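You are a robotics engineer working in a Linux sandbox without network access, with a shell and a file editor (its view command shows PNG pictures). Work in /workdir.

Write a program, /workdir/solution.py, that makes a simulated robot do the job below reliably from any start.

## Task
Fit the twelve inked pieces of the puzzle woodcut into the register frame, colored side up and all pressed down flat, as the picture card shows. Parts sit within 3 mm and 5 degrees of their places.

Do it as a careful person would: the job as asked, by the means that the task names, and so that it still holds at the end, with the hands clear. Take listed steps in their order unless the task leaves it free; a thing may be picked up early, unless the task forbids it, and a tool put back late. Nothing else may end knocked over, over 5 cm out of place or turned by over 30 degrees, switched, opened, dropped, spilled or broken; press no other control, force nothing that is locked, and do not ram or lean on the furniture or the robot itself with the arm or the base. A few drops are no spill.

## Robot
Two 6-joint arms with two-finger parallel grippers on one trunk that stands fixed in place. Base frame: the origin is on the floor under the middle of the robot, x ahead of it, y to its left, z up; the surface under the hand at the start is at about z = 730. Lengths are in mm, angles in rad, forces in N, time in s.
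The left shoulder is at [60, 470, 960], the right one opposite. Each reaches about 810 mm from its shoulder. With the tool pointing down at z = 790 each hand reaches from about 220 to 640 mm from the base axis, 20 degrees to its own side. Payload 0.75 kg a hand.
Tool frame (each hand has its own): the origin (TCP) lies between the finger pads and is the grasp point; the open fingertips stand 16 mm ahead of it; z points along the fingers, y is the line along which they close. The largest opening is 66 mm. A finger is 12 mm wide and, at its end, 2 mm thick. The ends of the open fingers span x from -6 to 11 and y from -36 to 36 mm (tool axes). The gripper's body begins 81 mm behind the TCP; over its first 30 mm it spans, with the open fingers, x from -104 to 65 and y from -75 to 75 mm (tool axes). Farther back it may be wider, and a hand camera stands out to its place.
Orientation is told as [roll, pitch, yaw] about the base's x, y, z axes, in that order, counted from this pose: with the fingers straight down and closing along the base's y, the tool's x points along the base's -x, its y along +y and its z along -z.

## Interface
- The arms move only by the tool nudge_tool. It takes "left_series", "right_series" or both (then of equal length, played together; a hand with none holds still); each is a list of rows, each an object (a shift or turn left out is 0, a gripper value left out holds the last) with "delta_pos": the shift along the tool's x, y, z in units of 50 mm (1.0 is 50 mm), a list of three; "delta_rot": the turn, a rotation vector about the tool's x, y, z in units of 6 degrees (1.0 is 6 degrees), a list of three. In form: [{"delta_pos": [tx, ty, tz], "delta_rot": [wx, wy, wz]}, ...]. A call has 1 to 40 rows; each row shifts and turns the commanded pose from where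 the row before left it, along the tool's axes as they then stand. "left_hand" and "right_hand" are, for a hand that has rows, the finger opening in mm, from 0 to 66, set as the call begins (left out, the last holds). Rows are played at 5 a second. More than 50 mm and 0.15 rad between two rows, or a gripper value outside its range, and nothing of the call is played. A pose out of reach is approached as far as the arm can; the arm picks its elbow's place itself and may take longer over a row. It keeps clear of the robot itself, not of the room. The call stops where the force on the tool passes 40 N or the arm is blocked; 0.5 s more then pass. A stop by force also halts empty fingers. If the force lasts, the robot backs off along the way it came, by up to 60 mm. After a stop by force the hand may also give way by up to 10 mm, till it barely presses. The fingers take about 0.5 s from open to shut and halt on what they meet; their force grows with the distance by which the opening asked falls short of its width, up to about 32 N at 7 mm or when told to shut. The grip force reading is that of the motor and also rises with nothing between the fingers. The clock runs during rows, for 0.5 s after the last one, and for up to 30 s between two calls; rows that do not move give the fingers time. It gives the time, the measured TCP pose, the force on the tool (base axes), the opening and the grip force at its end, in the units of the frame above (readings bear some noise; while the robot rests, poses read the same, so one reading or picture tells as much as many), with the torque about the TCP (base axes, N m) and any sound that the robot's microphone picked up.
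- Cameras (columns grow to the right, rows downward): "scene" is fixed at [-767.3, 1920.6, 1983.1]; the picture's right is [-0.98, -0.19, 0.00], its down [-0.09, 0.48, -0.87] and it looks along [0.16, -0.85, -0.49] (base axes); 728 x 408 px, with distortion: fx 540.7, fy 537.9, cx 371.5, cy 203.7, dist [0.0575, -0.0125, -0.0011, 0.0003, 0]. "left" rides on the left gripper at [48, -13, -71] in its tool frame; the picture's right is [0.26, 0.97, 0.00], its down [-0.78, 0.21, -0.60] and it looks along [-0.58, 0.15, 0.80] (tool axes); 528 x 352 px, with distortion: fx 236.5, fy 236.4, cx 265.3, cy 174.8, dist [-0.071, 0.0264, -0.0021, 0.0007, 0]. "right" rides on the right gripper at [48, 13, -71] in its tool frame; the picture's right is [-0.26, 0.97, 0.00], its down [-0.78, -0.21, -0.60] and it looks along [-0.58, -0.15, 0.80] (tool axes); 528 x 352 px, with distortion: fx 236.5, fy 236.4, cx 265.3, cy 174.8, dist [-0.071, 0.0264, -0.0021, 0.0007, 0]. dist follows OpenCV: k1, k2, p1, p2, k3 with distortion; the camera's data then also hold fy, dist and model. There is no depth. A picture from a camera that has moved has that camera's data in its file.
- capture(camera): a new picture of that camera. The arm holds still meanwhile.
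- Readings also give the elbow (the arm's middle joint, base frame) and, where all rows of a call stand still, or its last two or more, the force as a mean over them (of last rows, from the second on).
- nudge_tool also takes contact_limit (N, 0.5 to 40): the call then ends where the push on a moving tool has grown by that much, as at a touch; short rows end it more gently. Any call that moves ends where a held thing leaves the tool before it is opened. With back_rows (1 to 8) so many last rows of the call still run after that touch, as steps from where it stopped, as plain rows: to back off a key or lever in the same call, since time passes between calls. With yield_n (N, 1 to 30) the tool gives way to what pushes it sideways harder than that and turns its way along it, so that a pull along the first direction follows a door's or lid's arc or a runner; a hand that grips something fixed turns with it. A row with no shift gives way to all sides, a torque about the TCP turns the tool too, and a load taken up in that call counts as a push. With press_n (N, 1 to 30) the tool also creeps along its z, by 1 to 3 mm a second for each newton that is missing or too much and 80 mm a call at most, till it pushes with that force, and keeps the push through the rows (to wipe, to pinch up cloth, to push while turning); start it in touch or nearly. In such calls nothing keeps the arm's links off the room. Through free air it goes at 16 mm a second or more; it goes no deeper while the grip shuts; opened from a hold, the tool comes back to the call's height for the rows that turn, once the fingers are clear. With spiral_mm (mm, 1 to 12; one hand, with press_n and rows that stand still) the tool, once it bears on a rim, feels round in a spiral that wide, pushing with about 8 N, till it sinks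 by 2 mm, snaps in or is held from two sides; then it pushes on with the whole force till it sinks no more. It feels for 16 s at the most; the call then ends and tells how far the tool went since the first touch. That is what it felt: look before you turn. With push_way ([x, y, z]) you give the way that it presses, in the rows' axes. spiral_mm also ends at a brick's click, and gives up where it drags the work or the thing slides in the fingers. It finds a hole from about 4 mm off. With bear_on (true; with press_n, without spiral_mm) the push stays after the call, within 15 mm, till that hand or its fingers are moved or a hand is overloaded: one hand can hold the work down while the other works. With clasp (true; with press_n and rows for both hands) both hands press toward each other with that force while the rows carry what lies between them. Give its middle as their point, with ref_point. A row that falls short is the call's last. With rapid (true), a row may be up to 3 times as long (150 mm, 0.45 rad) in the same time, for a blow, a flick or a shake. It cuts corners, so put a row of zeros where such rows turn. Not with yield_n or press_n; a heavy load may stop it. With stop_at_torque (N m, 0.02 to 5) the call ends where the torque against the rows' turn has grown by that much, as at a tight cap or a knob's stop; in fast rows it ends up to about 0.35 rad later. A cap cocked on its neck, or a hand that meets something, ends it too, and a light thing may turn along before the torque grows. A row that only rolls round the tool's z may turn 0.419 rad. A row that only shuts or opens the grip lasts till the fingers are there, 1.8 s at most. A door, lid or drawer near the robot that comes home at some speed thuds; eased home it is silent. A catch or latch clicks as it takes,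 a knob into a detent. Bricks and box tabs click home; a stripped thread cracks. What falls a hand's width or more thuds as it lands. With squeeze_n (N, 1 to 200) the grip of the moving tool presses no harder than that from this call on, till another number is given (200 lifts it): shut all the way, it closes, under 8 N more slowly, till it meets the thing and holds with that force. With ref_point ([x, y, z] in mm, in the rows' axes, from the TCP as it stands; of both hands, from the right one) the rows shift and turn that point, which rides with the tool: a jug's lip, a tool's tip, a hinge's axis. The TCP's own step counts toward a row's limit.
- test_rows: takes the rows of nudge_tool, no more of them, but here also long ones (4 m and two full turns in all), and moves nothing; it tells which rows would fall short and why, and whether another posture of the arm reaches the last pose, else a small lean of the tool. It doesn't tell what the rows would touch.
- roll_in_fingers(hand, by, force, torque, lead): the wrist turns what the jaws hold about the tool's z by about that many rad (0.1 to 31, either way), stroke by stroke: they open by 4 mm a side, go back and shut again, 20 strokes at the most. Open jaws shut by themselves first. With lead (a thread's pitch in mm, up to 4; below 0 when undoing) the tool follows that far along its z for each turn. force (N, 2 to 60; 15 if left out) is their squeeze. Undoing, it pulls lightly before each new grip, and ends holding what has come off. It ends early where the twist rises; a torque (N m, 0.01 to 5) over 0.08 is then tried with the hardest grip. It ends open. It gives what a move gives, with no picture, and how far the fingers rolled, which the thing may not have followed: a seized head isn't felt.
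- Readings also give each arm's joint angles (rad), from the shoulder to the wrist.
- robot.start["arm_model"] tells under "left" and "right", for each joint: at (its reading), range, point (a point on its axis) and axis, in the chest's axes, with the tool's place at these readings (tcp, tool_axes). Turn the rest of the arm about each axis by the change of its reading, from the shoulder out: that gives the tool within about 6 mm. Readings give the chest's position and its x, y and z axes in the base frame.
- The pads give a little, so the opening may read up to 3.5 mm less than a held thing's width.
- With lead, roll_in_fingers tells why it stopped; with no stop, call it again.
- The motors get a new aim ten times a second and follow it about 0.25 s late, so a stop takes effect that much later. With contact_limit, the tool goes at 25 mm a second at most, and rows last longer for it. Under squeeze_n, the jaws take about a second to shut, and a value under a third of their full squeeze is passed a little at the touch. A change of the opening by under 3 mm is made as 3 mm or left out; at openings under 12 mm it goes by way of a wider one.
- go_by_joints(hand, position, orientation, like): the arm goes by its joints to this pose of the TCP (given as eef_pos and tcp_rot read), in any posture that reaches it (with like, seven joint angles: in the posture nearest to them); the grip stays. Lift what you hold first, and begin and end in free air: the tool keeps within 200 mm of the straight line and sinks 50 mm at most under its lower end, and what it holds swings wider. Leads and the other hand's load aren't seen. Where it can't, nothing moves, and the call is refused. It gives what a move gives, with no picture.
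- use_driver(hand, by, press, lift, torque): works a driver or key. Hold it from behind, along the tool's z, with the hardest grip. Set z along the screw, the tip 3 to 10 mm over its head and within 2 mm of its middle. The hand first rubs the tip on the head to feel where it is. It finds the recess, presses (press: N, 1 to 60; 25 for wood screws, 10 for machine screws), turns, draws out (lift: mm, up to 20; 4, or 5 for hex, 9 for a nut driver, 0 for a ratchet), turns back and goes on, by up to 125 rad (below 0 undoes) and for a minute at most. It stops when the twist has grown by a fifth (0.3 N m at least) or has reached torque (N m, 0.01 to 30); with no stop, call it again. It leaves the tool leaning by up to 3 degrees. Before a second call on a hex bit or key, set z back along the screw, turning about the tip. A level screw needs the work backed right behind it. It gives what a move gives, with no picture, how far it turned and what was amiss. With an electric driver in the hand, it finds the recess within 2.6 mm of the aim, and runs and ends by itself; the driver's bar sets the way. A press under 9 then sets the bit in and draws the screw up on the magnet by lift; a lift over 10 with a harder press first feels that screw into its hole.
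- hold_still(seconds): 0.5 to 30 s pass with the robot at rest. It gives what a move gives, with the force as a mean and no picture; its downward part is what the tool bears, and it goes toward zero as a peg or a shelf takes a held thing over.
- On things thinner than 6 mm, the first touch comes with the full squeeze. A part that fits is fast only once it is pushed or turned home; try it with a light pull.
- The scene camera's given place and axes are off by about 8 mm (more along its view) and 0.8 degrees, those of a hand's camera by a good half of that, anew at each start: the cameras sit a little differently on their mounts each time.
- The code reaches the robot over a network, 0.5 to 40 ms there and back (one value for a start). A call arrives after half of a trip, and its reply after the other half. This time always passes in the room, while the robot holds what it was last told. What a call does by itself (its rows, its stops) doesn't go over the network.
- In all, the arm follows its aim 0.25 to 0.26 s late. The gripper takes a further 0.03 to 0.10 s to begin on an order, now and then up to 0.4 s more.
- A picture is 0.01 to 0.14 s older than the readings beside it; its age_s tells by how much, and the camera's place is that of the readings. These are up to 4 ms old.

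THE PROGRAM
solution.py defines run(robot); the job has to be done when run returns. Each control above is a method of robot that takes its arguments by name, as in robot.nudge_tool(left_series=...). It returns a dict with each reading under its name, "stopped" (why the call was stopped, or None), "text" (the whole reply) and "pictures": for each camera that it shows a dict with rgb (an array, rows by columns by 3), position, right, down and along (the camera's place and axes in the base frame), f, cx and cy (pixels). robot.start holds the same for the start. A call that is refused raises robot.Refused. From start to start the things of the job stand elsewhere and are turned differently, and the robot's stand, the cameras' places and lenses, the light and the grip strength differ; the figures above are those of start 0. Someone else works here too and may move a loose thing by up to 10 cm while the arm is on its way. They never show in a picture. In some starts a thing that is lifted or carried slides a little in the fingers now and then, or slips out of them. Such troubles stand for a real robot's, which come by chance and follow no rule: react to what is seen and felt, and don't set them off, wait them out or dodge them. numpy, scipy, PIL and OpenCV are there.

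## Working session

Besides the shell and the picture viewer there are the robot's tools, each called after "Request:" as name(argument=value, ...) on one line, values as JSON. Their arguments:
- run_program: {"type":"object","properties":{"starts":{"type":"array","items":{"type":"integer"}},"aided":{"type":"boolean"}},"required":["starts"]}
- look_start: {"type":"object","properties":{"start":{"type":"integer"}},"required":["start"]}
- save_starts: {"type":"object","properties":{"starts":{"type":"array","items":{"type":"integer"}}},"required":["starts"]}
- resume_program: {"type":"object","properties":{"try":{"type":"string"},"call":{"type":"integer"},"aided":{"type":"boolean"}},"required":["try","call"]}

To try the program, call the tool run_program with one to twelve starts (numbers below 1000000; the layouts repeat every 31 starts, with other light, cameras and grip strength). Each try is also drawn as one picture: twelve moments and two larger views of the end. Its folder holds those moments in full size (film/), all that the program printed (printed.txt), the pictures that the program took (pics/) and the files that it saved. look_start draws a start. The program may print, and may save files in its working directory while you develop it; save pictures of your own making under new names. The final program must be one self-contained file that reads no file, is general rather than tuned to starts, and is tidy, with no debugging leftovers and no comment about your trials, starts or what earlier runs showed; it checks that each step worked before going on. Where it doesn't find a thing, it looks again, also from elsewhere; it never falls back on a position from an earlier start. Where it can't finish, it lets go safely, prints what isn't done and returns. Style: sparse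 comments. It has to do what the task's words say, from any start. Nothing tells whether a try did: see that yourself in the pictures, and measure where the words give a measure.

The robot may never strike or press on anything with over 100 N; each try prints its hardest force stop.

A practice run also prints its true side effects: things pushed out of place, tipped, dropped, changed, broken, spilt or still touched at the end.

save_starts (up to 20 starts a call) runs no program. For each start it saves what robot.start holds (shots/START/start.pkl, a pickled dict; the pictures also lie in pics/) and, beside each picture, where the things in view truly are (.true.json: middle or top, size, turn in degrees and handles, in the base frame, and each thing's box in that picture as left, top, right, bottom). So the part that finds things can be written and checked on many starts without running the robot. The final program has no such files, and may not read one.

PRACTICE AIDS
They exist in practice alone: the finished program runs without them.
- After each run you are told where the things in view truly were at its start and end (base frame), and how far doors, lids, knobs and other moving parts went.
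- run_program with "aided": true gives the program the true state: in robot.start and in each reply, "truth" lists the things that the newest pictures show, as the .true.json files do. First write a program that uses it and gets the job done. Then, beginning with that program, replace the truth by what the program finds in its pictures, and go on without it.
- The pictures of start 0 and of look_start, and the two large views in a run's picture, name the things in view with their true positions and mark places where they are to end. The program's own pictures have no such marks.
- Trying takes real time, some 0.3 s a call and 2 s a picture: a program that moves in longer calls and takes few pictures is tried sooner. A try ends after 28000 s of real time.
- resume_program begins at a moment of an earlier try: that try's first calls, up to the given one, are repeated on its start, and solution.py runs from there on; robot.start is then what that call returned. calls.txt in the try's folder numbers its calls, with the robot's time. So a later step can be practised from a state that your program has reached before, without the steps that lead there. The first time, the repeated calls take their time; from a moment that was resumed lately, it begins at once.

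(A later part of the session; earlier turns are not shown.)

```bash
cd /workdir; cat src/d_eyes.py src/e_plan.py
```

```text
# ---------------------------------------------------------------- reading pictures

ALL_YAWS = np.arange(-180, 180, 9) * DEG
LEVEL = spread(15, 0.05, 0.03, 15)
# Share of an outline that is plain ink: carved lines and weak contrast break it.
PLAIN = {'grey': 0.84, 'blue': 0.85, 'red': 0.85, 'green': 0.92, 'teal': 0.95, 'brown': 0.95}
SHADES = (0.65, 0.4)
STEEP = 42 * DEG
DISTINCT = ('black', 'orange', 'pink', 'purple', 'yellow', 'green', 'brown')

# The card's face in its own axes (x right, y up the slope), and the scale and middle of its drawing.
CARD_SLOPE = turn(0, 60.5 * DEG)
CARD_FACE = rectangle(210, 152) + (0, 152)
CARD_SCALE, CARD_MIDDLE = 1.74, np.array([0, 141])


class Eyes:
    """Keeps the model in step with what the pictures show."""

    def __init__(self):
        self.model = Model()
        self.table = {h: np.zeros((0, 3), np.float32) for h in HANDS}
        self.grey = {}
        self.card = None

    def prepare(self, shot):
        model, hand = self.model, shot.hand
        model.follow(hand, shot.q)
        shot.fingers = finger_mask(shot, model.lens(hand), shot.opening)
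        shot.free = beside(shot.fingers)
        if len(self.table[hand]) < 3000:
            self.table[hand] = np.r_[self.table[hand], table_grey(shot, model.camera(hand))]
            self.grey[hand] = np.median(self.table[hand], 0) if len(self.table[hand]) else np.full(3, 175.0)

    def learn_mount(self, shot):
        """Places the camera on the tool by the outline of the open fingers."""
        model = self.model
        model.follow(shot.hand, shot.q)
        seen, edges = finger_edges(shot, model.lens(shot.hand))
        if edges.support(shot, seen) < 0.55:
            return False
        model.learn(shot, {'tool': edges}, {'tool': seen})
        return True

    def clear_view(self, shot, name):
        """Where nothing that stands higher can hide the body."""
        model, mask = self.model, np.zeros_like(shot.fingers)
        level = model.where(name)[2, 3] if name in model.base else TABLE + FLOOR + THICK
        for other in model.pieces():
            if other == name or name in model.holder:
                continue
            if model.holder.get(other, shot.hand) == shot.hand and (
                    name == 'frame' or model.where(other)[2, 3] > level + 1.5 or other in model.holder):
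                mask |= piece_mask(shot, model.sight(shot.hand, other)[0], other)
        return shot.free * beside(mask, 1)

    def is_gap(self, shot, name, edges):
        """Whether these edges mostly belong to other bodies: the frame's floor between them looks like a back."""
        theirs = np.concatenate([np.zeros((1, 2))] + [e.pixels for n, (_, e) in shot.seen.items() if n != name])
        return np.mean(np.linalg.norm(edges.pixels[:, None] - theirs, axis=2).min(1) < 5) > 0.5

    def quality(self, shot, name, fitted, free):
        if fitted is None:
            return 0
        colours, grey = shot.colours(fitted[0], FACE[name], free)[1], self.grey[shot.hand]
        if len(colours) < 8 or (name in BACKS and self.is_gap(shot, name, fitted[1])):
            return 0
        if name in ('grey', 'black'):
            inked = np.ptp(np.median(colours, 0) / grey) < 0.2
        elif tilt_of(self.model.camera(shot.hand) @ fitted[0]) > STEEP:
            inked = np.any([ink_match(brightened(colours, g), grey, name) for g in (1,) + SHADES], 0).mean() > 0.3
        else:
            shadows = (1, 1.4, 2) if np.linalg.norm(fitted[0][:3, 3]) < 1.5 * NEAR else (1,)
            inked = np.any([ink_match(colours * k, grey, name) for k in shadows], 0).mean() > 0.3
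        return fitted[1].support(shot, fitted[0]) / PLAIN.get(name, 1) if inked or name in self.model.holder else 0

    def share_in_view(self, shot, name, free):
        seen = self.model.sight(shot.hand, name)[0]
        camera = inverse(seen)[:3, 3]
        if np.linalg.norm(camera) > 480 or camera[2] - THICK < 0.3 * np.linalg.norm(camera):
            return 0
        points = np.concatenate([np.linspace(a, b, int(np.linalg.norm(b - a) / 4) + 1) for a, b in LINES[name]])
        return (shot.sample(free, shot.project(apply(seen, points))) > 0.99).mean()

    def signs(self, shot, name, free, gammas=(1,)):
        """Evidence of a body's ink, leaving out the card and other pieces that are seen whole."""
        signs = np.max([evidence(shot, self.grey[shot.hand], name, gamma) for gamma in gammas], 0) * free
        for other, (seen, edges) in shot.seen.items():
            if other not in (name, 'frame') and edges.support(shot, seen) > 0.85:
                signs[piece_mask(shot, seen, other, THICK) > 0] = -1
        if self.card is not None:
            face = apply(inverse(self.model.camera(shot.hand)) @ self.card @ CARD_SLOPE, lifted(rim(CARD_FACE, 20), 0))
            face = shot.project(face[face[:, 2] > 40])
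            if len(face) > 2:
                cv2.fillConvexPoly(signs, cv2.convexHull(np.int32(face)), -1.0)
        return signs

    def search(self, shot, name, centre, radius, yaws=ALL_YAWS, heights=(TABLE,), least=0.7):
        """Looks for a level body by its colour. Gives (quality, foot height, pose in the camera, edges)."""
        model, hand = self.model, shot.hand
        camera, free = model.camera(hand), self.clear_view(shot, name)
        signs = self.signs(shot, name, free)
        best = None
        for z in heights:
            for world in candidates(shot, camera, name, signs, z, np.array(centre), radius, yaws):
                cov = LEVEL + model.doubt(hand, world)
                fitted = fit(shot, name, inverse(camera) @ world, cov, free, reaches=(5, 4, 3, 2))
                quality = self.quality(shot, name, fitted, free)
                if quality > 0.7 and fitted[1].visible >= least * fitted[1].total and (not best or quality > best[0]):
                    best = (quality, z) + fitted
        return best

    def track(self, shot, name, free):
        """Finds a known body near where it is expected. Gives (pose in the camera, edges) or None."""
        model = self.model
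        expected, rate = model.sight(shot.hand, name)
        cov = rate @ model.cov @ rate.T
        size = 100 if name == 'frame' else 30
        doubt = np.sqrt(np.trace(cov[:3, :3]) + size ** 2 * np.trace(cov[3:, 3:]))
        blur = doubt * shot.focal[0] / np.linalg.norm(expected[:3, 3])
        fitted = None
        if blur > 3.5 and name not in model.holder and tilt_of(model.where(name)) < 3 * DEG:
            world = model.where(name)
            yaws = yaw_of(world) + np.arange(-8, 9, 4) * DEG
            found = self.search(shot, name, world[:2, 3], 3 * doubt, yaws, (world[2, 3],), 0.45)
            fitted = found and found[2:]
        if not fitted and (blur < 5 or name != 'frame'):
            reaches = (3, 2, 2) if blur < 2 else (7, 5, 3, 2)
            fitted = fit(shot, name, expected, 2 * cov + spread(0.3, 0.2, 0.1, 0.3), free, reaches=reaches)
        if self.quality(shot, name, fitted, free) < (0.55 if blur < 2 or name in model.holder else 0.68):
            return None
        h, g = fitted[1].equations(shot, fitted[0])
        step = twist(inverse(expected) @ fitted[0]) + np.linalg.solve(h + np.diag([1e-3] * 3 + [1] * 3), g)
        surprise = step @ np.linalg.solve(np.eye(6) + h @ (cov + spread(0.15, 0.15, 0.05, 0.1)), h @ step)
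        return fitted if surprise < 30 else None

    def refit(self, shot, name, cov, around=None, tries=40):
        """Tries many poses around the expected one (or these), for a piece that has slid or tipped."""
        model, free, best = self.model, self.clear_view(shot, name), (0.72, None)
        camera, top = model.camera(shot.hand), shift(z=THICK)
        steps = np.random.default_rng(0).normal(size=(tries, 6)) * np.sqrt(np.diag(cov))
        for step, world in product(np.r_[np.zeros((1, 6)), steps], around or [model.where(name)]):
            expected = inverse(camera) @ world
            fitted = fit(shot, name, expected @ top @ motion(step) @ inverse(top), cov, free, expected, (9, 6, 4, 3, 2))
            quality = self.quality(shot, name, fitted, free)
            if quality > best[0] and fitted[1].visible > (0.3 if name in model.holder else 0.5) * fitted[1].total:
                best = quality, fitted
            if best[0] > 0.92:
                break
        if best[1] is None:
            return False
        seen, edges = best[1]
        model.put(name, (model.lens(shot.hand) if name in model.holder else camera) @ seen, cov, name in model.holder)
        model.learn(shot, {name: edges}, {name: seen})
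        shot.seen[name] = best[1]
        return True

    def find_tipped(self, shot, name, centre, radius):
        """Looks for a piece that may lie on other things, level or not."""
        signs = self.signs(shot, name, shot.free)
        around = candidates(shot, self.model.camera(shot.hand), name, signs, TABLE + 14, centre, radius, ALL_YAWS, 0.35)
        return bool(around) and self.refit(shot, name, spread(4, 9, 13, 8), around)

    def find_standing(self, shot, name, centre, radius):
        """Looks for a piece on its side; its face then gets less light."""
        camera, places = self.model.camera(shot.hand), grid(*[np.arange(-radius, radius, 3.0)] * 2).reshape(-1, 2)
        places = lifted(places + centre, TABLE)
        places[distance(INNER, apply(inverse(self.model.where('frame')), places)) < 0, 2] += FLOOR
        wood = self.signs(shot, BACKS[0], shot.free, (1,) + SHADES)
        faces = [wood] if name in BACKS else [self.signs(shot, name, shot.free, [gamma]) for gamma in SHADES]
        around = [m for signs in faces for _, m in standing_candidates(shot, camera, name, signs, wood, places)]
        return bool(around) and self.refit(shot, name, spread(2, 2, 6, 3), around, 8)

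    def sightings(self, shot):
        """The known bodies that a picture shows, and the share in view of those that it should show but does not."""
        model, seen, missed = self.model, {}, {}
        for name in list(model.base):
            if model.holder.get(name, shot.hand) != shot.hand or self.share_in_view(shot, name, shot.free) < 0.1:
                continue
            free = self.clear_view(shot, name)
            share = self.share_in_view(shot, name, free)
            if share > (0.1 if name == 'frame' else 0.3):
                fitted = self.track(shot, name, free)
                if fitted:
                    seen[name] = fitted
                else:
                    missed[name] = share
        return seen, missed

    def read(self, shot):
        """Updates the model from a picture. If most things are missed, the arm's calibration is put in doubt."""
        model = self.model
        self.prepare(shot)
        shot.seen, shot.missed = {}, {}
        shot.seen, shot.missed = self.sightings(shot)
        if len(shot.missed) > max(1, len(shot.seen.keys() - model.holder)):
            cov = model.cov.copy()
            model.distrust(shot.hand, 0.4)
            seen, missed = self.sightings(shot)
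            if len(seen) > len(shot.seen) + 1:
                shot.seen, shot.missed = seen, missed
            else:
                model.cov = cov
        model.learn(shot, {n: f[1] for n, f in shot.seen.items()}, {n: f[0] for n, f in shot.seen.items()})

    def discover(self, shots, name, centre=(470, 60), radius=620, heights=(TABLE,), farthest=520, least=0.7):
        """Searches pictures for a body and takes the pose on which they agree best."""
        model, found = self.model, []
        yaws = (-90 + np.arange(-40, 41, 4)) * DEG if name == 'frame' else ALL_YAWS
        for shot in shots:
            model.follow(shot.hand, shot.q)
            hit = self.search(shot, name, centre, radius, yaws, heights, 0.45 if name == 'frame' else 0.7)
            if hit and hit[0] > least and np.linalg.norm(hit[2][:3, 3]) < farthest:
                worth = (hit[0] - 0.65) / np.sum(hit[2][:3, 3] ** 2)
                found.append((worth, model.camera(shot.hand) @ hit[2], shot) + hit[1:])
        if not found:
            return False

        def backing(one):
            return one[0] + sum(o[0] for o in found if np.linalg.norm(o[1][:2, 3] - one[1][:2, 3]) < 20
                                and abs(wrap(yaw_of(o[1]) - yaw_of(one[1]))) < 0.25)

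        _, _, shot, *hit = max(found, key=backing)
        self.adopt(shot, name, *hit)
        return True

    def adopt(self, shot, name, z, seen, edges):
        """Takes a level body into the model as a search has found it."""
        model = self.model
        model.follow(shot.hand, shot.q)
        world = model.camera(shot.hand) @ seen
        model.put(name, flat(*world[:2, 3], yaw_of(world), z), spread(60, 0.05 if z == TABLE else 0.4, 0.03, 60))
        model.learn(shot, {name: edges}, {name: seen})
        shot.seen[name] = seen, edges
        shot.missed.pop(name, None)

    def find_card(self, shots):
        """Places the picture card by the colours of its drawing."""
        model, views = self.model, []
        names = ('teal', 'blue', 'yellow', 'green', 'pink', 'purple', 'orange', 'brown')
        for shot in shots:
            model.follow(shot.hand, shot.q)
            views.append((shot, inverse(model.camera(shot.hand)),
                          [evidence(shot, self.grey[shot.hand], n) * shot.free for n in names]))
        spots = []
        for n in names:
            drawn = (HOME[n] + FACE[n][::len(FACE[n]) // 9, :2]) * CARD_SCALE + CARD_MIDDLE
            spots.append(apply(CARD_SLOPE, lifted(drawn, 0)))
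        frame = model.where('frame')
        best = np.r_[frame[:2, 3] + (250, 0), -90 * DEG]
        for spans, steps in (((130, 240, 28), (13, 20, 7)), ((12, 16, 6), (4, 4, 2))):
            ranges = [np.arange(-a, a + 0.1, b) for a, b in zip(spans, steps)]
            trials = best + np.stack(np.meshgrid(*ranges), -1).reshape(-1, 3) * (1, 1, DEG)
            poses = np.array([flat(*t, TABLE) for t in trials])
            score = np.zeros(len(trials))
            for i, points in enumerate(spots):
                world = points @ poses[:, :3, :3].transpose(0, 2, 1) + poses[:, None, :3, 3]
                for shot, back, signs in views:
                    score += np.maximum(shot.sample(signs[i], shot.project(apply(back, world))), -0.2).sum(1)
            best = trials[score.argmax()]
        self.card = flat(*best, TABLE) if score.max() > 25 else None

    def survey(self, shots):
        """Calibrates on the most distinct things, then looks for all that is still unknown."""
        model = self.model
        for shot in shots:
            self.prepare(shot)
        if self.card is None:
            for shot in shots:
                self.read(shot)
                for name in DISTINCT:
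                    if name not in model.base:
                        self.discover([shot], name, farthest=430)
        if 'frame' not in model.base:
            self.discover(shots, 'frame')
        model.reopen()
        for shot in shots:
            self.read(shot)
        if self.card is None and 'frame' in model.base:
            self.find_card(shots)
        for name in PIECES:
            votes = sum(1 if name in s.seen else -int(s.missed.get(name, 0) > 0.9) for s in shots)
            if name in model.base and votes < 0:
                model.forget(name)
            if name not in model.base:
                self.discover(shots, name)


# ---------------------------------------------------------------- grasps and room

HOVER = 32.0
TRUNK = 168.0
LEANS = np.arange(-36, 49, 4) * DEG
BODY = np.array([(x, side * y, z) for side in (1, -1) for x, y, z in (
    (-104, 28, -98), (-104, 9, -98), (-104, 28, -150), (64, 26, -66), (64, 9, -66), (28, 75, -81), (-28, 75, -81),
    (28, 60, -45), (-28, 55, -50), (35, 35, -200), (-35, 35, -200))], float)
FINGER_SKIN = np.array([(-1.5, 0, 15.5), (9, 0, 15.5), (-1.5, 2, 15.5), (9, 2, 15.5), (-5, 1, 6), (-4, 6, 6),
                        (11, 6, 6), (-9, 2, -5), (-7, 10, -5), (13, 10, -5)], float)


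def finger_points(opening):
    points = FINGER_SKIN + np.multiply.outer(opening, (0, 0.5, 0))[..., None, :]
    return np.concatenate([points, points * (1, -1, 1)], -2)


def placed_points(poses, points):
    return points @ np.swapaxes(poses[..., :3, :3], -1, -2) + poses[..., None, :3, 3]


def pinches(name):
    """Ways to pinch a piece by its sides: (cost, pose of the fingertips' middle, width)."""
    outline = OUTLINE[name]
    points, centre = rim(outline, 0.4), MIDDLE[name][:2]
    sides = np.arctan2(*normals(outline).T[::-1]) - np.pi / 2
    options = []
    for angle in np.unique(np.round(np.r_[sides, np.arange(0, np.pi, 6 * DEG)] % np.pi, 2)):
        x, y = apply(turn(2, -angle), lifted(points - centre, 0))[:, :2].T

        def rate(middle):
            strip = np.abs(x - middle) <= 5
            if not strip.any():
                return np.inf, 0, 0
            cost, touch, flats = 0, [], 0
            for side in (1, -1):
                xs, ys = x[strip] - middle, side * y[strip]
                top = xs[ys > ys.max() - 0.15]
                outer = ys[np.abs(xs - xs[ys.argmax()]) > 2.5]
                slope = np.arctan((ys.max() - outer.max()) / 2.5) if len(outer) else 1.0
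                if np.ptp(top) >= 5:
                    flats += 1
                elif np.abs(top).max() < 4.2:
                    cost += 0.7 + (slope / (35 * DEG)) ** 2
                else:
                    cost += 0.3 + (slope / (11 * DEG)) ** 2
                touch.append((top.min(), top.max()))
            apart = max(0, touch[0][0] - touch[1][1], touch[1][0] - touch[0][1])
            width = np.ptp(y[strip])
            cost += (apart / max(width, 1) / 0.25) ** 2 + (flats == 0)
            return cost, (y[strip].max() + y[strip].min()) / 2, width

        middles = np.arange(-30, 31, 1.5)
        rated = np.array([rate(m) for m in middles])
        for i in range(1, len(middles) - 1):
            cost = rated[i - 1:i + 2, 0].max() + (middles[i] / 14) ** 2
            if cost < 8 and 14 < rated[i, 2] and rated[i - 1:i + 2, 2].max() < 56:
                options.append((cost + max(0, rated[i, 2] - 50) / 10, angle, middles[i], rated[i, 1], rated[i, 2]))
    kept = []
    for o in sorted(options):
        if all(abs(wrap(2 * (o[1] - k[1]))) > 16 * DEG or abs(o[2] - k[2]) > 7 for k in kept):
            kept.append(o)
    return [(cost, flat(*centre, angle) @ shift(middle, y, THICK), width) for cost, angle, middle, y, width in kept]


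class Grasps:
    """All grasps of a piece: tool poses in its axes. The tool leans only about the line of closing."""

    def __init__(self, name):
        # Turning a piece over takes a firm pinch and a hand that leans far back.
        rows, (care, leans) = [], (4, LEANS - 8 * DEG) if name in BACKS else (1, LEANS)
        for cost, middle, width in pinches(name):
            for flip in (0, np.pi):
                for lean in leans:
                    depth = 6.0 - 2.5 * abs(np.sin(lean))
                    tool = middle @ shift(z=-depth) @ turn(2, flip) @ turn(1, -lean) @ DOWN @ shift(*-TIP)
                    # A positive lean lowers the camera and flattens its view.
                    awkward = (lean / (20 * DEG)) ** 2 if lean > 0 else (lean / (36 * DEG)) ** 2
                    rows.append((care * cost + awkward, tool, width))
        self.cost, self.tool, self.width = map(np.array, zip(*rows))
        self.opening = np.minimum(self.width + 14, 66)


def uprights(name):
    """Poses in which to stand a piece on its side, ready to tip onto the origin, and how shaky they are."""
    for footing, m in stands(name, [90]):
        yield np.clip(3 - footing / 3, 0, 5), shift(-apply(m, MIDDLE[name])[2] / 2) @ m


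def stances():
    """Tool poses whose shut fingertips touch the origin, and how awkward they are."""
    for yaw in np.arange(0, 360, 15) * DEG:
        for lean in np.arange(-44, 49, 4) * DEG:
            tip = TIP + (5.2 * np.sign(lean), 0, 0)
            yield (lean / (30 * DEG)) ** 2, turn(2, yaw) @ turn(1, -lean) @ DOWN @ shift(*-tip)


STANCE_COST, STANCES = map(np.array, zip(*stances()))
SHUT = np.linspace([(-1.3, 1.5, 15.4), (8.9, 1.5, 15.4)], [(-10, 7.5, -10), (14, 11.5, -10)], 18).reshape(-1, 3)
SHUT = placed_points(STANCES, np.r_[SHUT, SHUT * (1, -1, 1)])
BITES, STANDOFF = (7.0, 12.0), 4.5


def strain(q):
    """How uneasy postures are: 0 at ease, infinite out of range."""
    q = np.nan_to_num(q, nan=9.0)
    room = np.minimum(q - LOWEST, HIGHEST - q)
    cost = (np.maximum(0, 0.95 - q[..., 2]) / 0.25) ** 2 + (np.maximum(0, 0.15 - room[..., 1]) / 0.09) ** 2
    cost += (np.maximum(0, 0.3 - room[..., 5]) / 0.15) ** 2 + (np.maximum(0, 0.6 - q[..., 4]) / 0.25) ** 2
    # The shoulder may meet its stop before its reading does.
    cost += (np.maximum(0, 0.065 - room[..., 1]) / 0.014) ** 2
    fine = (room.min(-1) > 0.02) & (room[..., 5] > 0.1) & (q[..., 2] > 0.48) & (q[..., 4] > 0.25)
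    return np.where(fine & (np.abs(q[..., 3]) < 1.6), cost, np.inf)


class Room:
    """Heights of what stands on the table, and the card."""

    CORNER, CELL = np.array([100, -700]), 1.0

    def __init__(self, eyes, without=None, margin=2):
        model, self.card = eyes.model, eyes.card
        self.heights = np.full((1500, 850), TABLE, np.float32)
        frame = model.where('frame')
        if self.card is None:
            self.card = frame @ shift(y=160)
        self._raise(frame, OUTER, TABLE + RAIL)
        self._raise(frame, INNER, TABLE + FLOOR)
        others = [n for n in model.pieces() if n != without and n not in model.holder]
        for top, n in sorted((apply(model.where(n), LINES[n][:, 0])[:, 2].max(), n) for n in others):
            self._raise(model.where(n), OUTLINE[n], top)
        self.heights = cv2.dilate(self.heights, cv2.getStructuringElement(cv2.MORPH_ELLIPSE, (2 * margin + 1,) * 2))

    def _raise(self, where, outline, height):
        corners = (apply(where, lifted(outline, THICK / 2))[:, :2] - self.CORNER) / self.CELL
        cv2.fillPoly(self.heights, [np.int32(corners * 16)], float(height), shift=4)

    def above(self, points):
        cell = np.round((points[..., :2] - self.CORNER) / self.CELL).astype(int)
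        rows, columns = self.heights.shape
        return points[..., 2] - self.heights[cell[..., 1].clip(0, rows - 1), cell[..., 0].clip(0, columns - 1)]

    def leeway(self, points):
        """How far points keep from the card and from the robot's trunk."""
        p = apply(inverse(self.card @ CARD_SLOPE), points)
        card = np.maximum(np.maximum(p[..., 2], np.abs(p[..., 0]) - 220), p[..., 1] - 315)
        return np.minimum(card, np.where(points[..., 2] > TABLE + 50, points[..., 0] - TRUNK, np.inf))

    def hand_cost(self, tools, opening):
        """Cost of how near the hand comes to the card, the trunk and the table."""
        body = placed_points(tools, BODY)
        gap = np.min([self.leeway(body), body[..., 2] - TABLE - 10, self.above(body) - 4], (0, -1))
        gap = np.minimum(gap, self.leeway(placed_points(tools, finger_points(opening))).min(-1) + 6)
        return np.where(gap > 10, (np.maximum(0, 25 - gap) / 12) ** 2, np.inf)

    def finger_cost(self, tools, width, opening):
        gap = np.minimum(*[self.above(placed_points(tools, finger_points(w))).min(-1) for w in (width, opening)])
        return np.where(gap > 0.5, 0.0, np.inf)


def reach_cost(model, room, hand, tools, opening):
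    low, high = (strain(model.joints_for(hand, shift(z=z) @ tools)) for z in (-2, HOVER + 12))
    return np.maximum(low, high) + room.hand_cost(tools, opening)
```

```bash
cd /workdir; cat src/f_arm.py
```

```text
# ---------------------------------------------------------------- moving

class Trouble(Exception):
    """A step did not work out."""


FRICTION = np.array([2.2, 16.3, 6.2, 2.4, 3.0, 2.6]) / 1000
SCATTER = np.array([1.0, 2.0, 3.0, 2.0, 3.0, 2.5]) / 1000
SLIGHT = 2e-4
FOLD = np.array([0, -0.55, 1, 0, -0.3, 0])
STILL = {'delta_pos': [0, 0, 0]}
DOWNWARD = np.array([0, 0, -1.0])


def sag(hand, q):
    tool, screws = forward(hand, q, True)
    rise = (screws[:3].T + np.cross(screws[3:].T, apply(tool, np.array([0, 0, -110]))))[:, 2] / 1000
    elbow = 0.06 * np.cos(q[1]) + 0.3 * np.sin(q[1])
    return (np.array([0, 3.1 + 31.5 * elbow, 2, 0, 0, 0]) - np.array([0, 21.8, 24, 60, 46, 0]) * rise) / 1000


def loading(hand, q):
    """The shoulder's friction grows with its load."""
    return np.array([1, max(0.1 + 38.3 * sag(hand, q)[1], 0.4), 1, 1, 1, 1])


class Arm:
    """Drives one arm, leading each joint by its sag and friction, which it learns as it goes."""

    def __init__(self, robot, hand, model):
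        self.robot, self.hand, self.model = robot, hand, model
        self.lead = np.c_[np.zeros(6), FRICTION]
        self.doubt = np.array([np.diag([2e-3, 0.15 * f + 5e-4]) ** 2 for f in FRICTION])
        self.note(robot.start)
        self.aim, self.lost, self.opening = self.read, False, 66.0
        picture = robot.start['pictures'][hand]
        u, _, v = np.linalg.svd(np.c_[picture['right'], picture['down'], picture['along']])
        model.mount[hand] = inverse(self.read) @ pose(u @ v, picture['position'])

    def note(self, reply):
        rotation = Rotation.from_euler('xyz', reply[self.hand + '_tcp_rot']).as_matrix()
        self.read = pose(rotation, reply[self.hand + '_eef_pos']) @ DOWN
        self.width = reply[self.hand + '_grip_width']
        self.q = backward(self.hand, self.read)
        self.model.follow(self.hand, self.q)

    def tool(self):
        return self.model.tool(self.hand)

    def reaches(self, tool):
        q = self.model.joints_for(self.hand, tool)
        return np.all((q > LOWEST) & (q < HIGHEST))

    def joints(self, tool):
        if not self.reaches(tool):
            raise Trouble('out of reach')
        return self.model.joints_for(self.hand, tool)

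    def shoot(self):
        shot = Shot(self.robot.capture(camera=self.hand)['pictures'][self.hand], self.hand, self.width)
        shot.q = self.q
        return shot

    def reset(self, q):
        """Goes to a posture by joints, which also makes the commanded pose known."""
        aim = forward(self.hand, q - sag(self.hand, q))
        angles = Rotation.from_matrix((aim @ DOWN)[:3, :3]).as_euler('xyz')
        self.note(self.robot.go_by_joints(hand=self.hand, position=aim[:3, 3].tolist(), orientation=angles.tolist(),
                                          like=np.insert(q, 2, 0).tolist()))
        self.aim, self.lost = aim, False

    def regain(self):
        """A stop leaves the commanded pose unknown: lifts the hand clear and sets it anew."""
        self.aim = forward(self.hand, self.q - sag(self.hand, self.q))
        self.send(self.rows_to(shift(z=40) @ self.aim))
        self.reset(self.q)

    def send(self, rows):
        for i in range(0, len(rows), 40):
            reply = self.robot.nudge_tool(**{self.hand + '_series': rows[i:i + 40], self.hand + '_hand': self.opening})
            self.note(reply)
            self.lost |= bool(reply['stopped']) or 'out of reach' in reply['text']
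            if reply['stopped']:
                raise Trouble(reply['stopped'])

    def grip(self, opening):
        self.opening = float(opening)
        self.send([STILL] * 3)

    def rows_to(self, aim):
        """Rows are given in steps of 0.1 mm and 0.01 degrees, as the robot takes them."""
        step, rows = twist(inverse(self.aim) @ aim), []
        for left in range(int(max(np.linalg.norm(step[:3]) / 45, np.linalg.norm(step[3:]) / 0.14)) + 1, 0, -1):
            step = twist(inverse(self.aim) @ aim) / left
            move, angles = step[:3].round(1), (step[3:] / DEG).round(2)
            self.aim = self.aim @ motion(np.r_[move, angles * DEG])
            rows.append({'delta_pos': (move / 50).tolist(), 'delta_rot': (angles / 6).tolist()})
        return rows

    def play(self, path, free=True):
        """Follows a path of postures. Only moves in free air teach it anything."""
        hand, start, last, way, rows = self.hand, self.q, self.q, np.zeros(6), []
        offset, friction = self.lead.T
        urge = np.tanh(np.ptp(np.r_[[start], path], axis=0) / SCATTER)
        for q in path:
            moves = np.abs(q - last) > SLIGHT
            way = np.where(moves, np.sign(q - last), way)
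            stops = [] if rows else [(last, 0.8)]
            last = np.where(moves, q, last)
            for posture, share in stops + [(last, 1)]:
                command = posture - sag(hand, posture) - offset + share * way * urge * friction * loading(hand, posture)
                rows += self.rows_to(forward(hand, np.clip(command, LOWEST + 0.003, HIGHEST - 0.003)))
        self.send(rows + [STILL])
        if free and not self.lost:
            way *= (np.abs(last - start) > 3 * SCATTER) * loading(hand, last)
            self.learn(self.q - last, way, np.abs(last - start).max())

    def learn(self, error, way, moved):
        for j in range(6):
            self.doubt[j, 0, 0] += 2e-4 ** 2 + 1e-3 ** 2 * min(moved, 1)
            if way[j]:
                rate, noise = np.array([1, -way[j]]), 1.5 * SCATTER[j] * (1 + min(moved / 0.4, 1))
                gain = self.doubt[j] @ rate / (rate @ self.doubt[j] @ rate + noise ** 2)
                self.lead[j] += gain * np.clip(error[j], -3 * noise, 3 * noise)
                self.doubt[j] -= np.outer(gain, rate @ self.doubt[j])

    def relax(self):
        self.play([self.q], False)

    def slide(self, tool, free=True, step=12.0):
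        """Moves in a straight line."""
        here = self.tool()
        way = twist(inverse(here) @ tool)
        count = int(max(np.linalg.norm(way[:3]) / step, np.linalg.norm(way[3:]) / 0.1)) + 2
        shares = np.sin(np.arange(1, count + 1) / count * np.pi / 2)
        self.play([self.joints(here @ motion(s * way)) for s in shares], free)
        if self.lost:
            raise Trouble('out of reach')

    def push(self, tool, way, slack, most=4.0, step=12.0):
        """Slides to a pose, and leans farther along `way` while the hand stays short. Gives whether it got there."""
        more = 0
        for _ in range(3):
            self.slide(shift(*more * way) @ tool, False, step)
            short = -self.error(tool) @ way
            if short < slack or more == most:
                break
            more = min(more + short, most)
            if not self.reaches(shift(*more * way) @ tool):
                break
        return short < slack

    def rise(self, by):
        self.slide(self.raised(by))

    def raised(self, by):
        """The tool's pose so much higher, drawn toward the shoulder if it has to be."""
        here = self.tool()
        back = (SHOULDER[self.hand] - here[:3, 3]) * (1, 1, 0)
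        for share in (0, 0.01, 0.02, 0.04):
            tool = shift(*(share * back)) @ shift(z=by) @ here
            if np.isfinite(self.model.joints_for(self.hand, tool)).all():
                break
        return tool

    def error(self, tool):
        """Offset of the fingertips from where that pose has them."""
        return apply(self.tool(), TIP) - apply(tool, TIP)

    def travel(self, tool, room, points, height, opening):
        """Goes to a pose by joints, with these points of the tool that high over the table and clear of the card."""
        hand, model = self.hand, self.model

        def lowest(m):
            return apply(m, points)[:, 2].min() - TABLE

        if self.lost:
            self.regain()
        if lowest(self.tool()) < height - 8:
            self.rise(height - lowest(self.tool()))
        start, goal = self.q, self.joints(tool)
        first, last = lowest(self.tool()), lowest(tool)
        span = np.linalg.norm(tool[:3, 3] - self.tool()[:3, 3])
        count = int(max(span / 26, np.abs(goal - start).max() / 0.1)) + 3
        for fold in (0, 0.15, -0.15, 0.3, -0.3, 0.5, -0.5, 0.75, 1.0):
            path, gaps = [], []
            for share in (1 - np.cos(np.arange(1, count + 1) / count * np.pi)) / 2:
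                bow = np.sin(share * np.pi)
                q = start + share * (goal - start) + fold * bow * FOLD
                level = max(first + share * (last - first), min(first, last) + min(span / 8, 10) * bow)
                for _ in range(4):
                    m = model.tool(hand, q)
                    lack = max(level - lowest(m), (TABLE + 45 - apply(m, BODY)[:, 2].min()) - 30 * (1 - bow))
                    q[1] -= lack / np.linalg.norm((m[:3, 3] - SHOULDER[hand])[:2])
                path.append(q)
                gaps.append(room.leeway(apply(model.tool(hand, q), np.r_[points, BODY])).min())
            if min(gaps) > min(20, gaps[0] - 5, gaps[-1] - 5) and min(q[2] for q in path) > 0.35:
                break
        else:
            raise Trouble('there is no clear way')
        self.opening = float(opening)
        self.play(path[:-1] + [goal])
        if self.lost:
            self.reset(goal)
```

```bash
cd /workdir; cat src/g_job.py
```

```text
# ---------------------------------------------------------------- planning

ORDER = ['grey', 'blue', 'teal', 'green', 'brown', 'orange', 'yellow', 'purple', 'black', 'white', 'red', 'pink']
FOOT = {n: lifted(OUTLINE[n], 0) for n in OUTLINE}
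LIP = RAIL - FLOOR
MOVES = grid(*[np.arange(-6, 6.1, 0.25)] * 2).reshape(-1, 2)
WAYS = np.c_[np.cos(np.arange(24) * 15 * DEG), np.sin(np.arange(24) * 15 * DEG)]
DIP, SLOPE = 4.0, 11.0


def dipped(name, way, slope, depth, move):
    """Offset of a piece whose foot falls by `slope` along `way`, to that depth below the other pieces' tops."""
    along = OUTLINE[name] @ way
    edge, angle = along.max() * way, min(np.arctan(slope / np.ptp(along)), 13 * DEG)
    return shift(*(edge + move), THICK - depth) @ motion([0, 0, 0, -angle * way[1], angle * way[0], 0]) @ shift(*-edge)


def off_rail(name, move, margin):
    """The nearest offset that keeps the piece so far from the frame's rails."""
    foot = HOME[name] + OUTLINE[name]
    return np.clip(move, INNER[0] + margin - foot.min(0), INNER[2] - margin - foot.max(0))


class Planner:
    """Chooses grasps, postures and places from what the model holds."""

    def __init__(self, eyes):
        self.eyes, self.model = eyes, eyes.model
        self.grasps = {n: Grasps(n) for n in OUTLINE}
        self.failed = {h: [] for h in HANDS}

    def upper(self, name):
        """A piece, or its back if that is known to lie up."""
        return REVERSE[name] if REVERSE[name] in self.model.base else name

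    def home(self, name):
        return self.model.where('frame') @ shift(*HOME[name], FLOOR)

    def offset(self, name):
        return inverse(self.home(name)) @ self.model.where(name)

    def near_home(self, name, mm, degrees):
        if name not in self.model.base or name in self.model.holder or name in BACKS:
            return False
        m = self.offset(name)
        return np.hypot(*m[:2, 3]) < mm and abs(yaw_of(m)) < degrees * DEG

    def inside(self, name):
        """Whether the piece lies flat on the frame's floor, at or near its place."""
        return (self.near_home(name, 8, 12) and abs(self.offset(name)[2, 3]) < 1.5
                and tilt_of(self.offset(name)) < 2 * DEG)

    def rail_gap(self, name):
        return (INNER[2] - np.abs(apply(self.offset(name), FOOT[name])[:, :2] + HOME[name])).min()

    def on_frame(self, name):
        if name not in self.model.base:
            return False
        foot = apply(inverse(self.model.where('frame')) @ self.model.where(name), FOOT[name])
        return distance(INNER, foot).min() < 0

    def outward(self, name):
        """The way in which a piece is packed, to leave room for the neighbours still to come."""
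        facing = sum((b for n, b in BORDERS[name].items() if not self.inside(n)), np.zeros(2))
        return np.clip(-facing / 12, -1, 1)

    def easiest(self, tools, room, stay, cost=0):
        """Of all stances, each given as the poses it passes through, the easiest: (cost, hand, first pose)."""
        options = []
        for hand in HANDS:
            roll = np.nan_to_num(self.model.joints_for(hand, tools[0])[:, 5]) - self.model.q[hand][5]
            total = reach_cost(self.model, room, hand, tools, 0.0).max(0) + STANCE_COST + cost + 0.4 * np.abs(roll)
            for old in self.failed[hand]:
                total += 6 * (np.linalg.norm((tools[0] - old)[:, :2] * (1, 1, 1, 0.03), axis=(1, 2)) < 0.45)
            options.append((total.min() + 2 * (hand != stay), hand, tools[0, total.argmin()]))
        return min(options, key=lambda option: option[0])

    def stance(self, point, stay, back=np.eye(4), cost=0):
        """How the fingertips, set back so far, best point at a place."""
        return self.easiest((shift(*point) @ STANCES @ back)[None], Room(self.eyes), stay, cost)

    def pick_costs(self, name, room, where):
        grasps = self.grasps[name]
        tools = where @ grasps.tool
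        cost = np.array([reach_cost(self.model, room, h, tools, grasps.opening) for h in HANDS])
        return cost + room.finger_cost(tools, grasps.width, grasps.opening)

    def stand_costs(self, name):
        """How well each grasp lets the hand stand the piece on its side."""
        grasps, costs = self.grasps[name], []
        for shaky, stand in uprights(name):
            body, fingers = (placed_points(stand @ grasps.tool, points)[..., 2].min(-1)
                             for points in (BODY, finger_points(grasps.opening)))
            costs.append(np.where((body > 25) & (fingers > 4), shaky + (np.maximum(0, 45 - body) / 10) ** 2, np.inf))
        return np.tile(np.min(costs, 0), (len(HANDS), 1))

    def best_stand(self, name, hand):
        """Where to stand the held piece: with free table around it, and near enough to be reached from behind."""
        model, room, options = self.model, Room(self.eyes), []
        stages, grip = self.stages(name, room), inverse(model.where(name)) @ model.tool(hand)
        crowded = (room.above(placed_points(stages, lifted(70 * WAYS, 1))) < 0).mean(1)
        far = np.maximum(0, np.linalg.norm((stages[:, :3, 3] - SHOULDER[hand])[:, :2], axis=1) - 470)
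        cost = 12 * crowded + far / 25 + np.linalg.norm(stages[:, :3, 3] - model.where(name)[:3, 3], axis=1) / 300
        for shaky, stand in uprights(name):
            tools = stages @ stand @ grip
            total = cost + shaky + reach_cost(model, room, hand, tools, 66.0) + room.finger_cost(tools, 66.0, 66.0)
            options += [(c, stage @ stand) for c, stage in zip(total, stages) if np.isfinite(c)]
        if not options:
            raise Trouble('there is no room to turn it over')
        return min(options, key=lambda option: option[0])[1]

    def place_costs(self, name, room):
        if name in BACKS:
            return self.stand_costs(name)
        grasps = self.grasps[name]
        tools = self.home(name) @ grasps.tool
        cost = 1.5 * np.array([reach_cost(self.model, room, h, tools, grasps.opening) for h in HANDS])
        return cost + np.minimum(room.finger_cost(tools, grasps.width + 4, grasps.opening), 1.0)

    def stages(self, name, room):
        """Level poses on free table near the frame."""
        frame = self.model.where('frame')
        spots = grid(np.arange(-170, 131, 20), np.arange(-320, 321, 20)).reshape(-1, 2) + frame[:2, 3]
        free = cv2.distanceTransform(np.uint8(room.heights < TABLE + 1), cv2.DIST_L2, 5)
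        cells = np.int32(spots - room.CORNER)
        gap = np.minimum(free[cells[:, 1], cells[:, 0]], room.leeway(lifted(spots, TABLE)) - 10)
        spots = spots[gap > np.linalg.norm(OUTLINE[name], axis=1).max() + 12]
        return np.array([flat(*s, yaw, TABLE) for s in spots for yaw in np.arange(0, 360, 30) * DEG]).reshape(-1, 4, 4)

    def plan(self, name, shunned):
        """Gives (hand, grasp, pose to set the piece down for a new grasp or None), or None if it can't be pinched."""
        grasps, room, where = self.grasps[name], Room(self.eyes, name), self.model.where(name)
        pick, place = self.pick_costs(name, room, where) + shunned, self.place_costs(name, room)
        if not np.isfinite(pick).any():
            return None
        direct = pick + place + grasps.cost
        h, g = np.unravel_index(direct.argmin(), direct.shape)
        best = (direct[h, g], HANDS[h], g, None)
        first, second = 0.5 * (pick + grasps.cost), place + grasps.cost
        stages = self.stages(name, room)
        if best[0] > second.min() + first.min() + 4 and len(stages):

            def leg(cost):
                options = [(h, g) for h in (0, 1) for g in np.argsort(cost[h])[:10]]
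                return options, np.array([cost[h, g] + reach_cost(
                    self.model, room, HANDS[h], stages @ grasps.tool[g], grasps.opening[g]) for h, g in options])

            (options, there), (_, on) = leg(first), leg(second)
            detour = sum(np.linalg.norm(stages[:, :2, 3] - m[:2, 3], axis=1) for m in (where, self.home(name)))
            total = there.min(0) + on.min(0) + detour / 500 + 3
            s = total.argmin()
            h, g = options[there[:, s].argmin()]
            best = min(best, (total[s], HANDS[h], g, stages[s]), key=lambda option: option[0])
        return best[1:] if np.isfinite(best[0]) else None

    def sides(self, name, room):
        """Free points on a piece's top edge to push it from, as nearly through its middle as the fingers grip.

        Gives (point, outward normal, way of the push, by how much it misses the middle).
        """
        where = self.model.where(name)
        middle, points = apply(where, MIDDLE[name]), apply(where, lifted(rim(OUTLINE[name], 2.5), THICK))
        out = lifted(normals(points[:, :2]), 0)
        straight = (np.roll(out, 2, 0) * np.roll(out, -1, 0)).sum(1) > 0.85
        for i in np.flatnonzero(straight & (room.above(points + 8 * out) > BITES[0] + 0.5)):
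            way = apply(turn(2, np.clip(angle_between(-out[i], middle - points[i]), -0.45, 0.45)), -out[i])
            yield points[i], out[i], way, abs(np.cross(way, middle - points[i])[2])

    def pushed(self, name, point, move):
        """Where a piece gets to if one point of it is taken along: its middle swings aside."""
        where = self.model.where(name)
        lever = (apply(where, MIDDLE[name]) - point)[:2]
        rate = np.linalg.norm(lever) / (lever @ lever + 1.5 * np.square(OUTLINE[name]).sum(1).mean())
        slant = angle_between(move, lever)
        swing = 2 * np.arctan(np.tan(slant / 2) * np.exp(rate * np.linalg.norm(move))) - slant
        return shift(*(point + move)) @ turn(2, swing) @ shift(*-point) @ where

    def contact(self, point, out, move, room, stay, bite):
        """How the shut fingers, so deep beside a piece, best push it at that point. An overhanging side would climb."""
        ahead, deep = (np.where(SHUT[..., 2] < z, SHUT @ -out, -np.inf) for z in (bite, bite - 4))
        leading = ahead > ahead.max(1)[:, None] - 0.4
        moves = point - (SHUT * leading[..., None]).sum(1) / leading.sum(1)[:, None] * (1, 1, 0) - (0, 0, bite)
        tools = STANCES.copy()
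        tools[:, :3, 3] += moves
        clear = room.above(SHUT + (moves + STANDOFF * out)[:, None]).min(1) > 0.5
        cost = np.where(clear, 0.6 * (ahead.max(1) - deep.max(1)) ** 2 + 8 / bite, np.inf)
        return self.easiest(np.array([tools, shift(*move) @ tools]), room, stay, cost)

    def best_shove(self, options, room, stay, limit=np.inf):
        """The best of the options (cost, point, normal, move) as (hand, pose, point, normal, move)."""
        best = (limit, None)
        for (cost, *push), bite in product(sorted(options, key=lambda option: option[0])[:100], BITES):
            if cost < best[0] - 1:
                more, hand, tool = self.contact(*push, room, stay, bite)
                best = min(best, (cost + 0.5 * more, (hand, tool, *push)), key=lambda option: option[0])
        return best[1]

    def way_home(self, name, goal, stay):
        """A push toward an offset from the piece's place."""
        room, where, options = Room(self.eyes), self.model.where(name), []
        outline = rim(OUTLINE[name], 6)
        target = apply(self.home(name), lifted(outline + goal, 0))

        def amiss(m):
            return np.sqrt(np.square(apply(m, lifted(outline, 0)) - target)[:, :2].sum(1).mean())

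        for point, out, way, miss in self.sides(name, room):
            left, length = min((amiss(self.pushed(name, point, s * way)), s) for s in np.arange(0.5, 12, 0.5))
            if left < amiss(where) - 0.25:
                span = np.linalg.norm(apply(where, MIDDLE[name]) - point)
                options.append((6 * left + miss / 6 + span / 30 + 6 * (1 + out @ way), point, out, length * way))
        return self.best_shove(options, room, stay)

    def ease(self, name, room, where):
        return (self.pick_costs(name, room, where) + self.grasps[name].cost).min()

    def way_out(self, name, stay):
        """A push that brings a piece to where it can be pinched better, if it is hard to take as it lies."""
        room, others, where = Room(self.eyes), Room(self.eyes, name, 0), self.model.where(name)
        outline, options, now = lifted(rim(OUTLINE[name], 3), 0), [], self.ease(name, Room(self.eyes, name), where)
        if now < 10:
            return None
        for point, out, way, miss in list(self.sides(name, room))[::2]:
            costs, step = [], 5 if miss > 4 else 8
            for length in np.arange(step, 130, step):
                there = self.pushed(name, point, length * way)
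                if others.above(apply(there, outline)).min() < -3 or abs(yaw_of(inverse(where) @ there)) > 40 * DEG:
                    break
                costs.append(self.ease(name, others, there))
                if len(costs) > 1:
                    cost = min(max(costs[-2:]), 25 + costs[-1]) + length / 15
                    options.append((cost, point, out, min(length - step / 2, 42) * way))
        return self.best_shove(options, room, stay, now + 2)

    def way_over(self, name, stay):
        """A push high up on a standing piece's face, which lays it on its back."""
        where = self.model.where(name)
        points, out = apply(where, lifted(rim(OUTLINE[name], 2), THICK)), unit(where[:3, 2] * (1, 1, 0))
        point = points[(points[:, 2] - np.abs(np.cross(points - apply(where, MIDDLE[name]), out)[:, 2]) / 2).argmax()]
        cost, hand, tool = self.contact(point, out, -28 * out, Room(self.eyes, name), stay, 6.0)
        return (hand, tool, point, out, -28 * out, 6) if np.isfinite(cost) else None

    def way_back(self, name, stay):
        """The longest stroke within reach over a piece's face, toward the nearer shoulder: (hand, pose, move)."""
        where = self.model.where(name)
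        way = unit(min(((s - where[:3, 3]) * (1, 1, 0) for s in SHOULDER.values()), key=np.linalg.norm))
        strokes = FACE[name][:, None] + np.outer(np.arange(30), way @ where[:3, :3])
        lengths = np.cumprod(distance(OUTLINE[name], strokes) < -3, 1).sum(1)
        for i in np.argsort(-lengths)[:np.sum(lengths > 2)]:
            cost, hand, tool = self.stance(apply(where, FACE[name][i]), stay)
            if cost < 20:
                return hand, tool, lengths[i] * way
        raise Trouble('it is out of reach')

    def clearance(self, name, other):
        """How far the other piece keeps out of this one's place."""
        foot = apply(inverse(self.home(name)) @ self.model.where(other), lifted(rim(OUTLINE[other], 1), 0))
        return distance(OUTLINE[name], foot).min()

    def propped(self, name):
        """Whether anything lies under the piece that could hold it tilted."""
        face = apply(self.model.where(name), FACE[name] * (1, 1, 0)) * (1, 1, 0)
        return np.ptp(Room(self.eyes, name, 4).above(face)) > 1

    def gap_map(self, name):
        """A function that gives how far points around the piece's place are from the pieces in the frame."""
        cell, half = 0.1, np.abs(OUTLINE[name]).max(0) + 10
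        free = np.ones(np.int32(2 * half[::-1] / cell), np.uint8)
        for other in PIECES:
            if other != name and self.inside(other):
                foot = apply(inverse(self.home(name)) @ self.model.where(other), FOOT[other])
                cv2.fillPoly(free, [np.int32((foot[:, :2] + half) / cell * 16)], 0, shift=4)
        gaps = cell * (cv2.distanceTransform(free, cv2.DIST_L2, 5) - cv2.distanceTransform(1 - free, cv2.DIST_L2, 5))

        def gap(points):
            cells = np.int32((points + half) / cell + 0.5)
            return np.minimum(gaps[cells[..., 1], cells[..., 0]], 2.6)

        return gap

    def room_for(self, name):
        return self.gap_map(name)(rim(OUTLINE[name], 1.2) + MOVES[:, None]).min(1).max()

    def entry(self, name, hand, tried):
        """How the held piece dips into its gap: (way, slope, move), level or, if that is tight, with a corner first."""
        gap, room, points = self.gap_map(name), Room(self.eyes), rim(OUTLINE[name], 1.2)
        facing, far_off = normals(points), 0.12 * np.linalg.norm(MOVES, axis=1)
        grip = inverse(self.model.where(name)) @ self.model.tool(hand)
        on_rail = np.abs(off_rail(name, MOVES, 2.6) - MOVES).max(1)
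        score = 2 * gap(points + MOVES[:, None]).min(1) + 0.4 - far_off - 0.25 * on_rail
        options = [(score.max() - sum(not slope for _, slope, _ in tried), WAYS[0], 0, MOVES[score.argmax()])]
        for way in WAYS:
            offset = dipped(name, way, SLOPE, DIP, 0)
            foot = apply(offset, lifted(points, 0))
            low = foot[:, 2] < THICK - 0.7
            corner = foot[low, :2] + (THICK - foot[low, 2:]) * offset[:2, 2]
            score = 0.8 * gap(corner + MOVES[:, None]).min(1) - far_off - 0.1 * on_rail
            # Walls on both sides of the corner centre the piece as it is pushed into them.
            sides = facing[low & (gap(points + 3.5 * facing) < 0.3) & (facing @ way > 0.2)] @ (-way[1], way[0])
            wedge = min(sides.max(initial=0), -sides.min(initial=0), 0.5)
            behind = min(gap(points[facing @ way < -0.1] + 1.5 * way).min(), 1.5)
            reach = reach_cost(self.model, room, hand, self.home(name) @ offset @ grip, 66.0)
            again = sum(slope > 0 and way @ old > 0.6 for old, slope, _ in tried)
            worth = score.max() + 2.4 * wedge + behind - 0.3 * reach - again - (0.5 if len(sides) else 1.5)
            options.append((worth, way, SLOPE, MOVES[score.argmax()]))
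        return max(options, key=lambda option: option[0])[1:]
```

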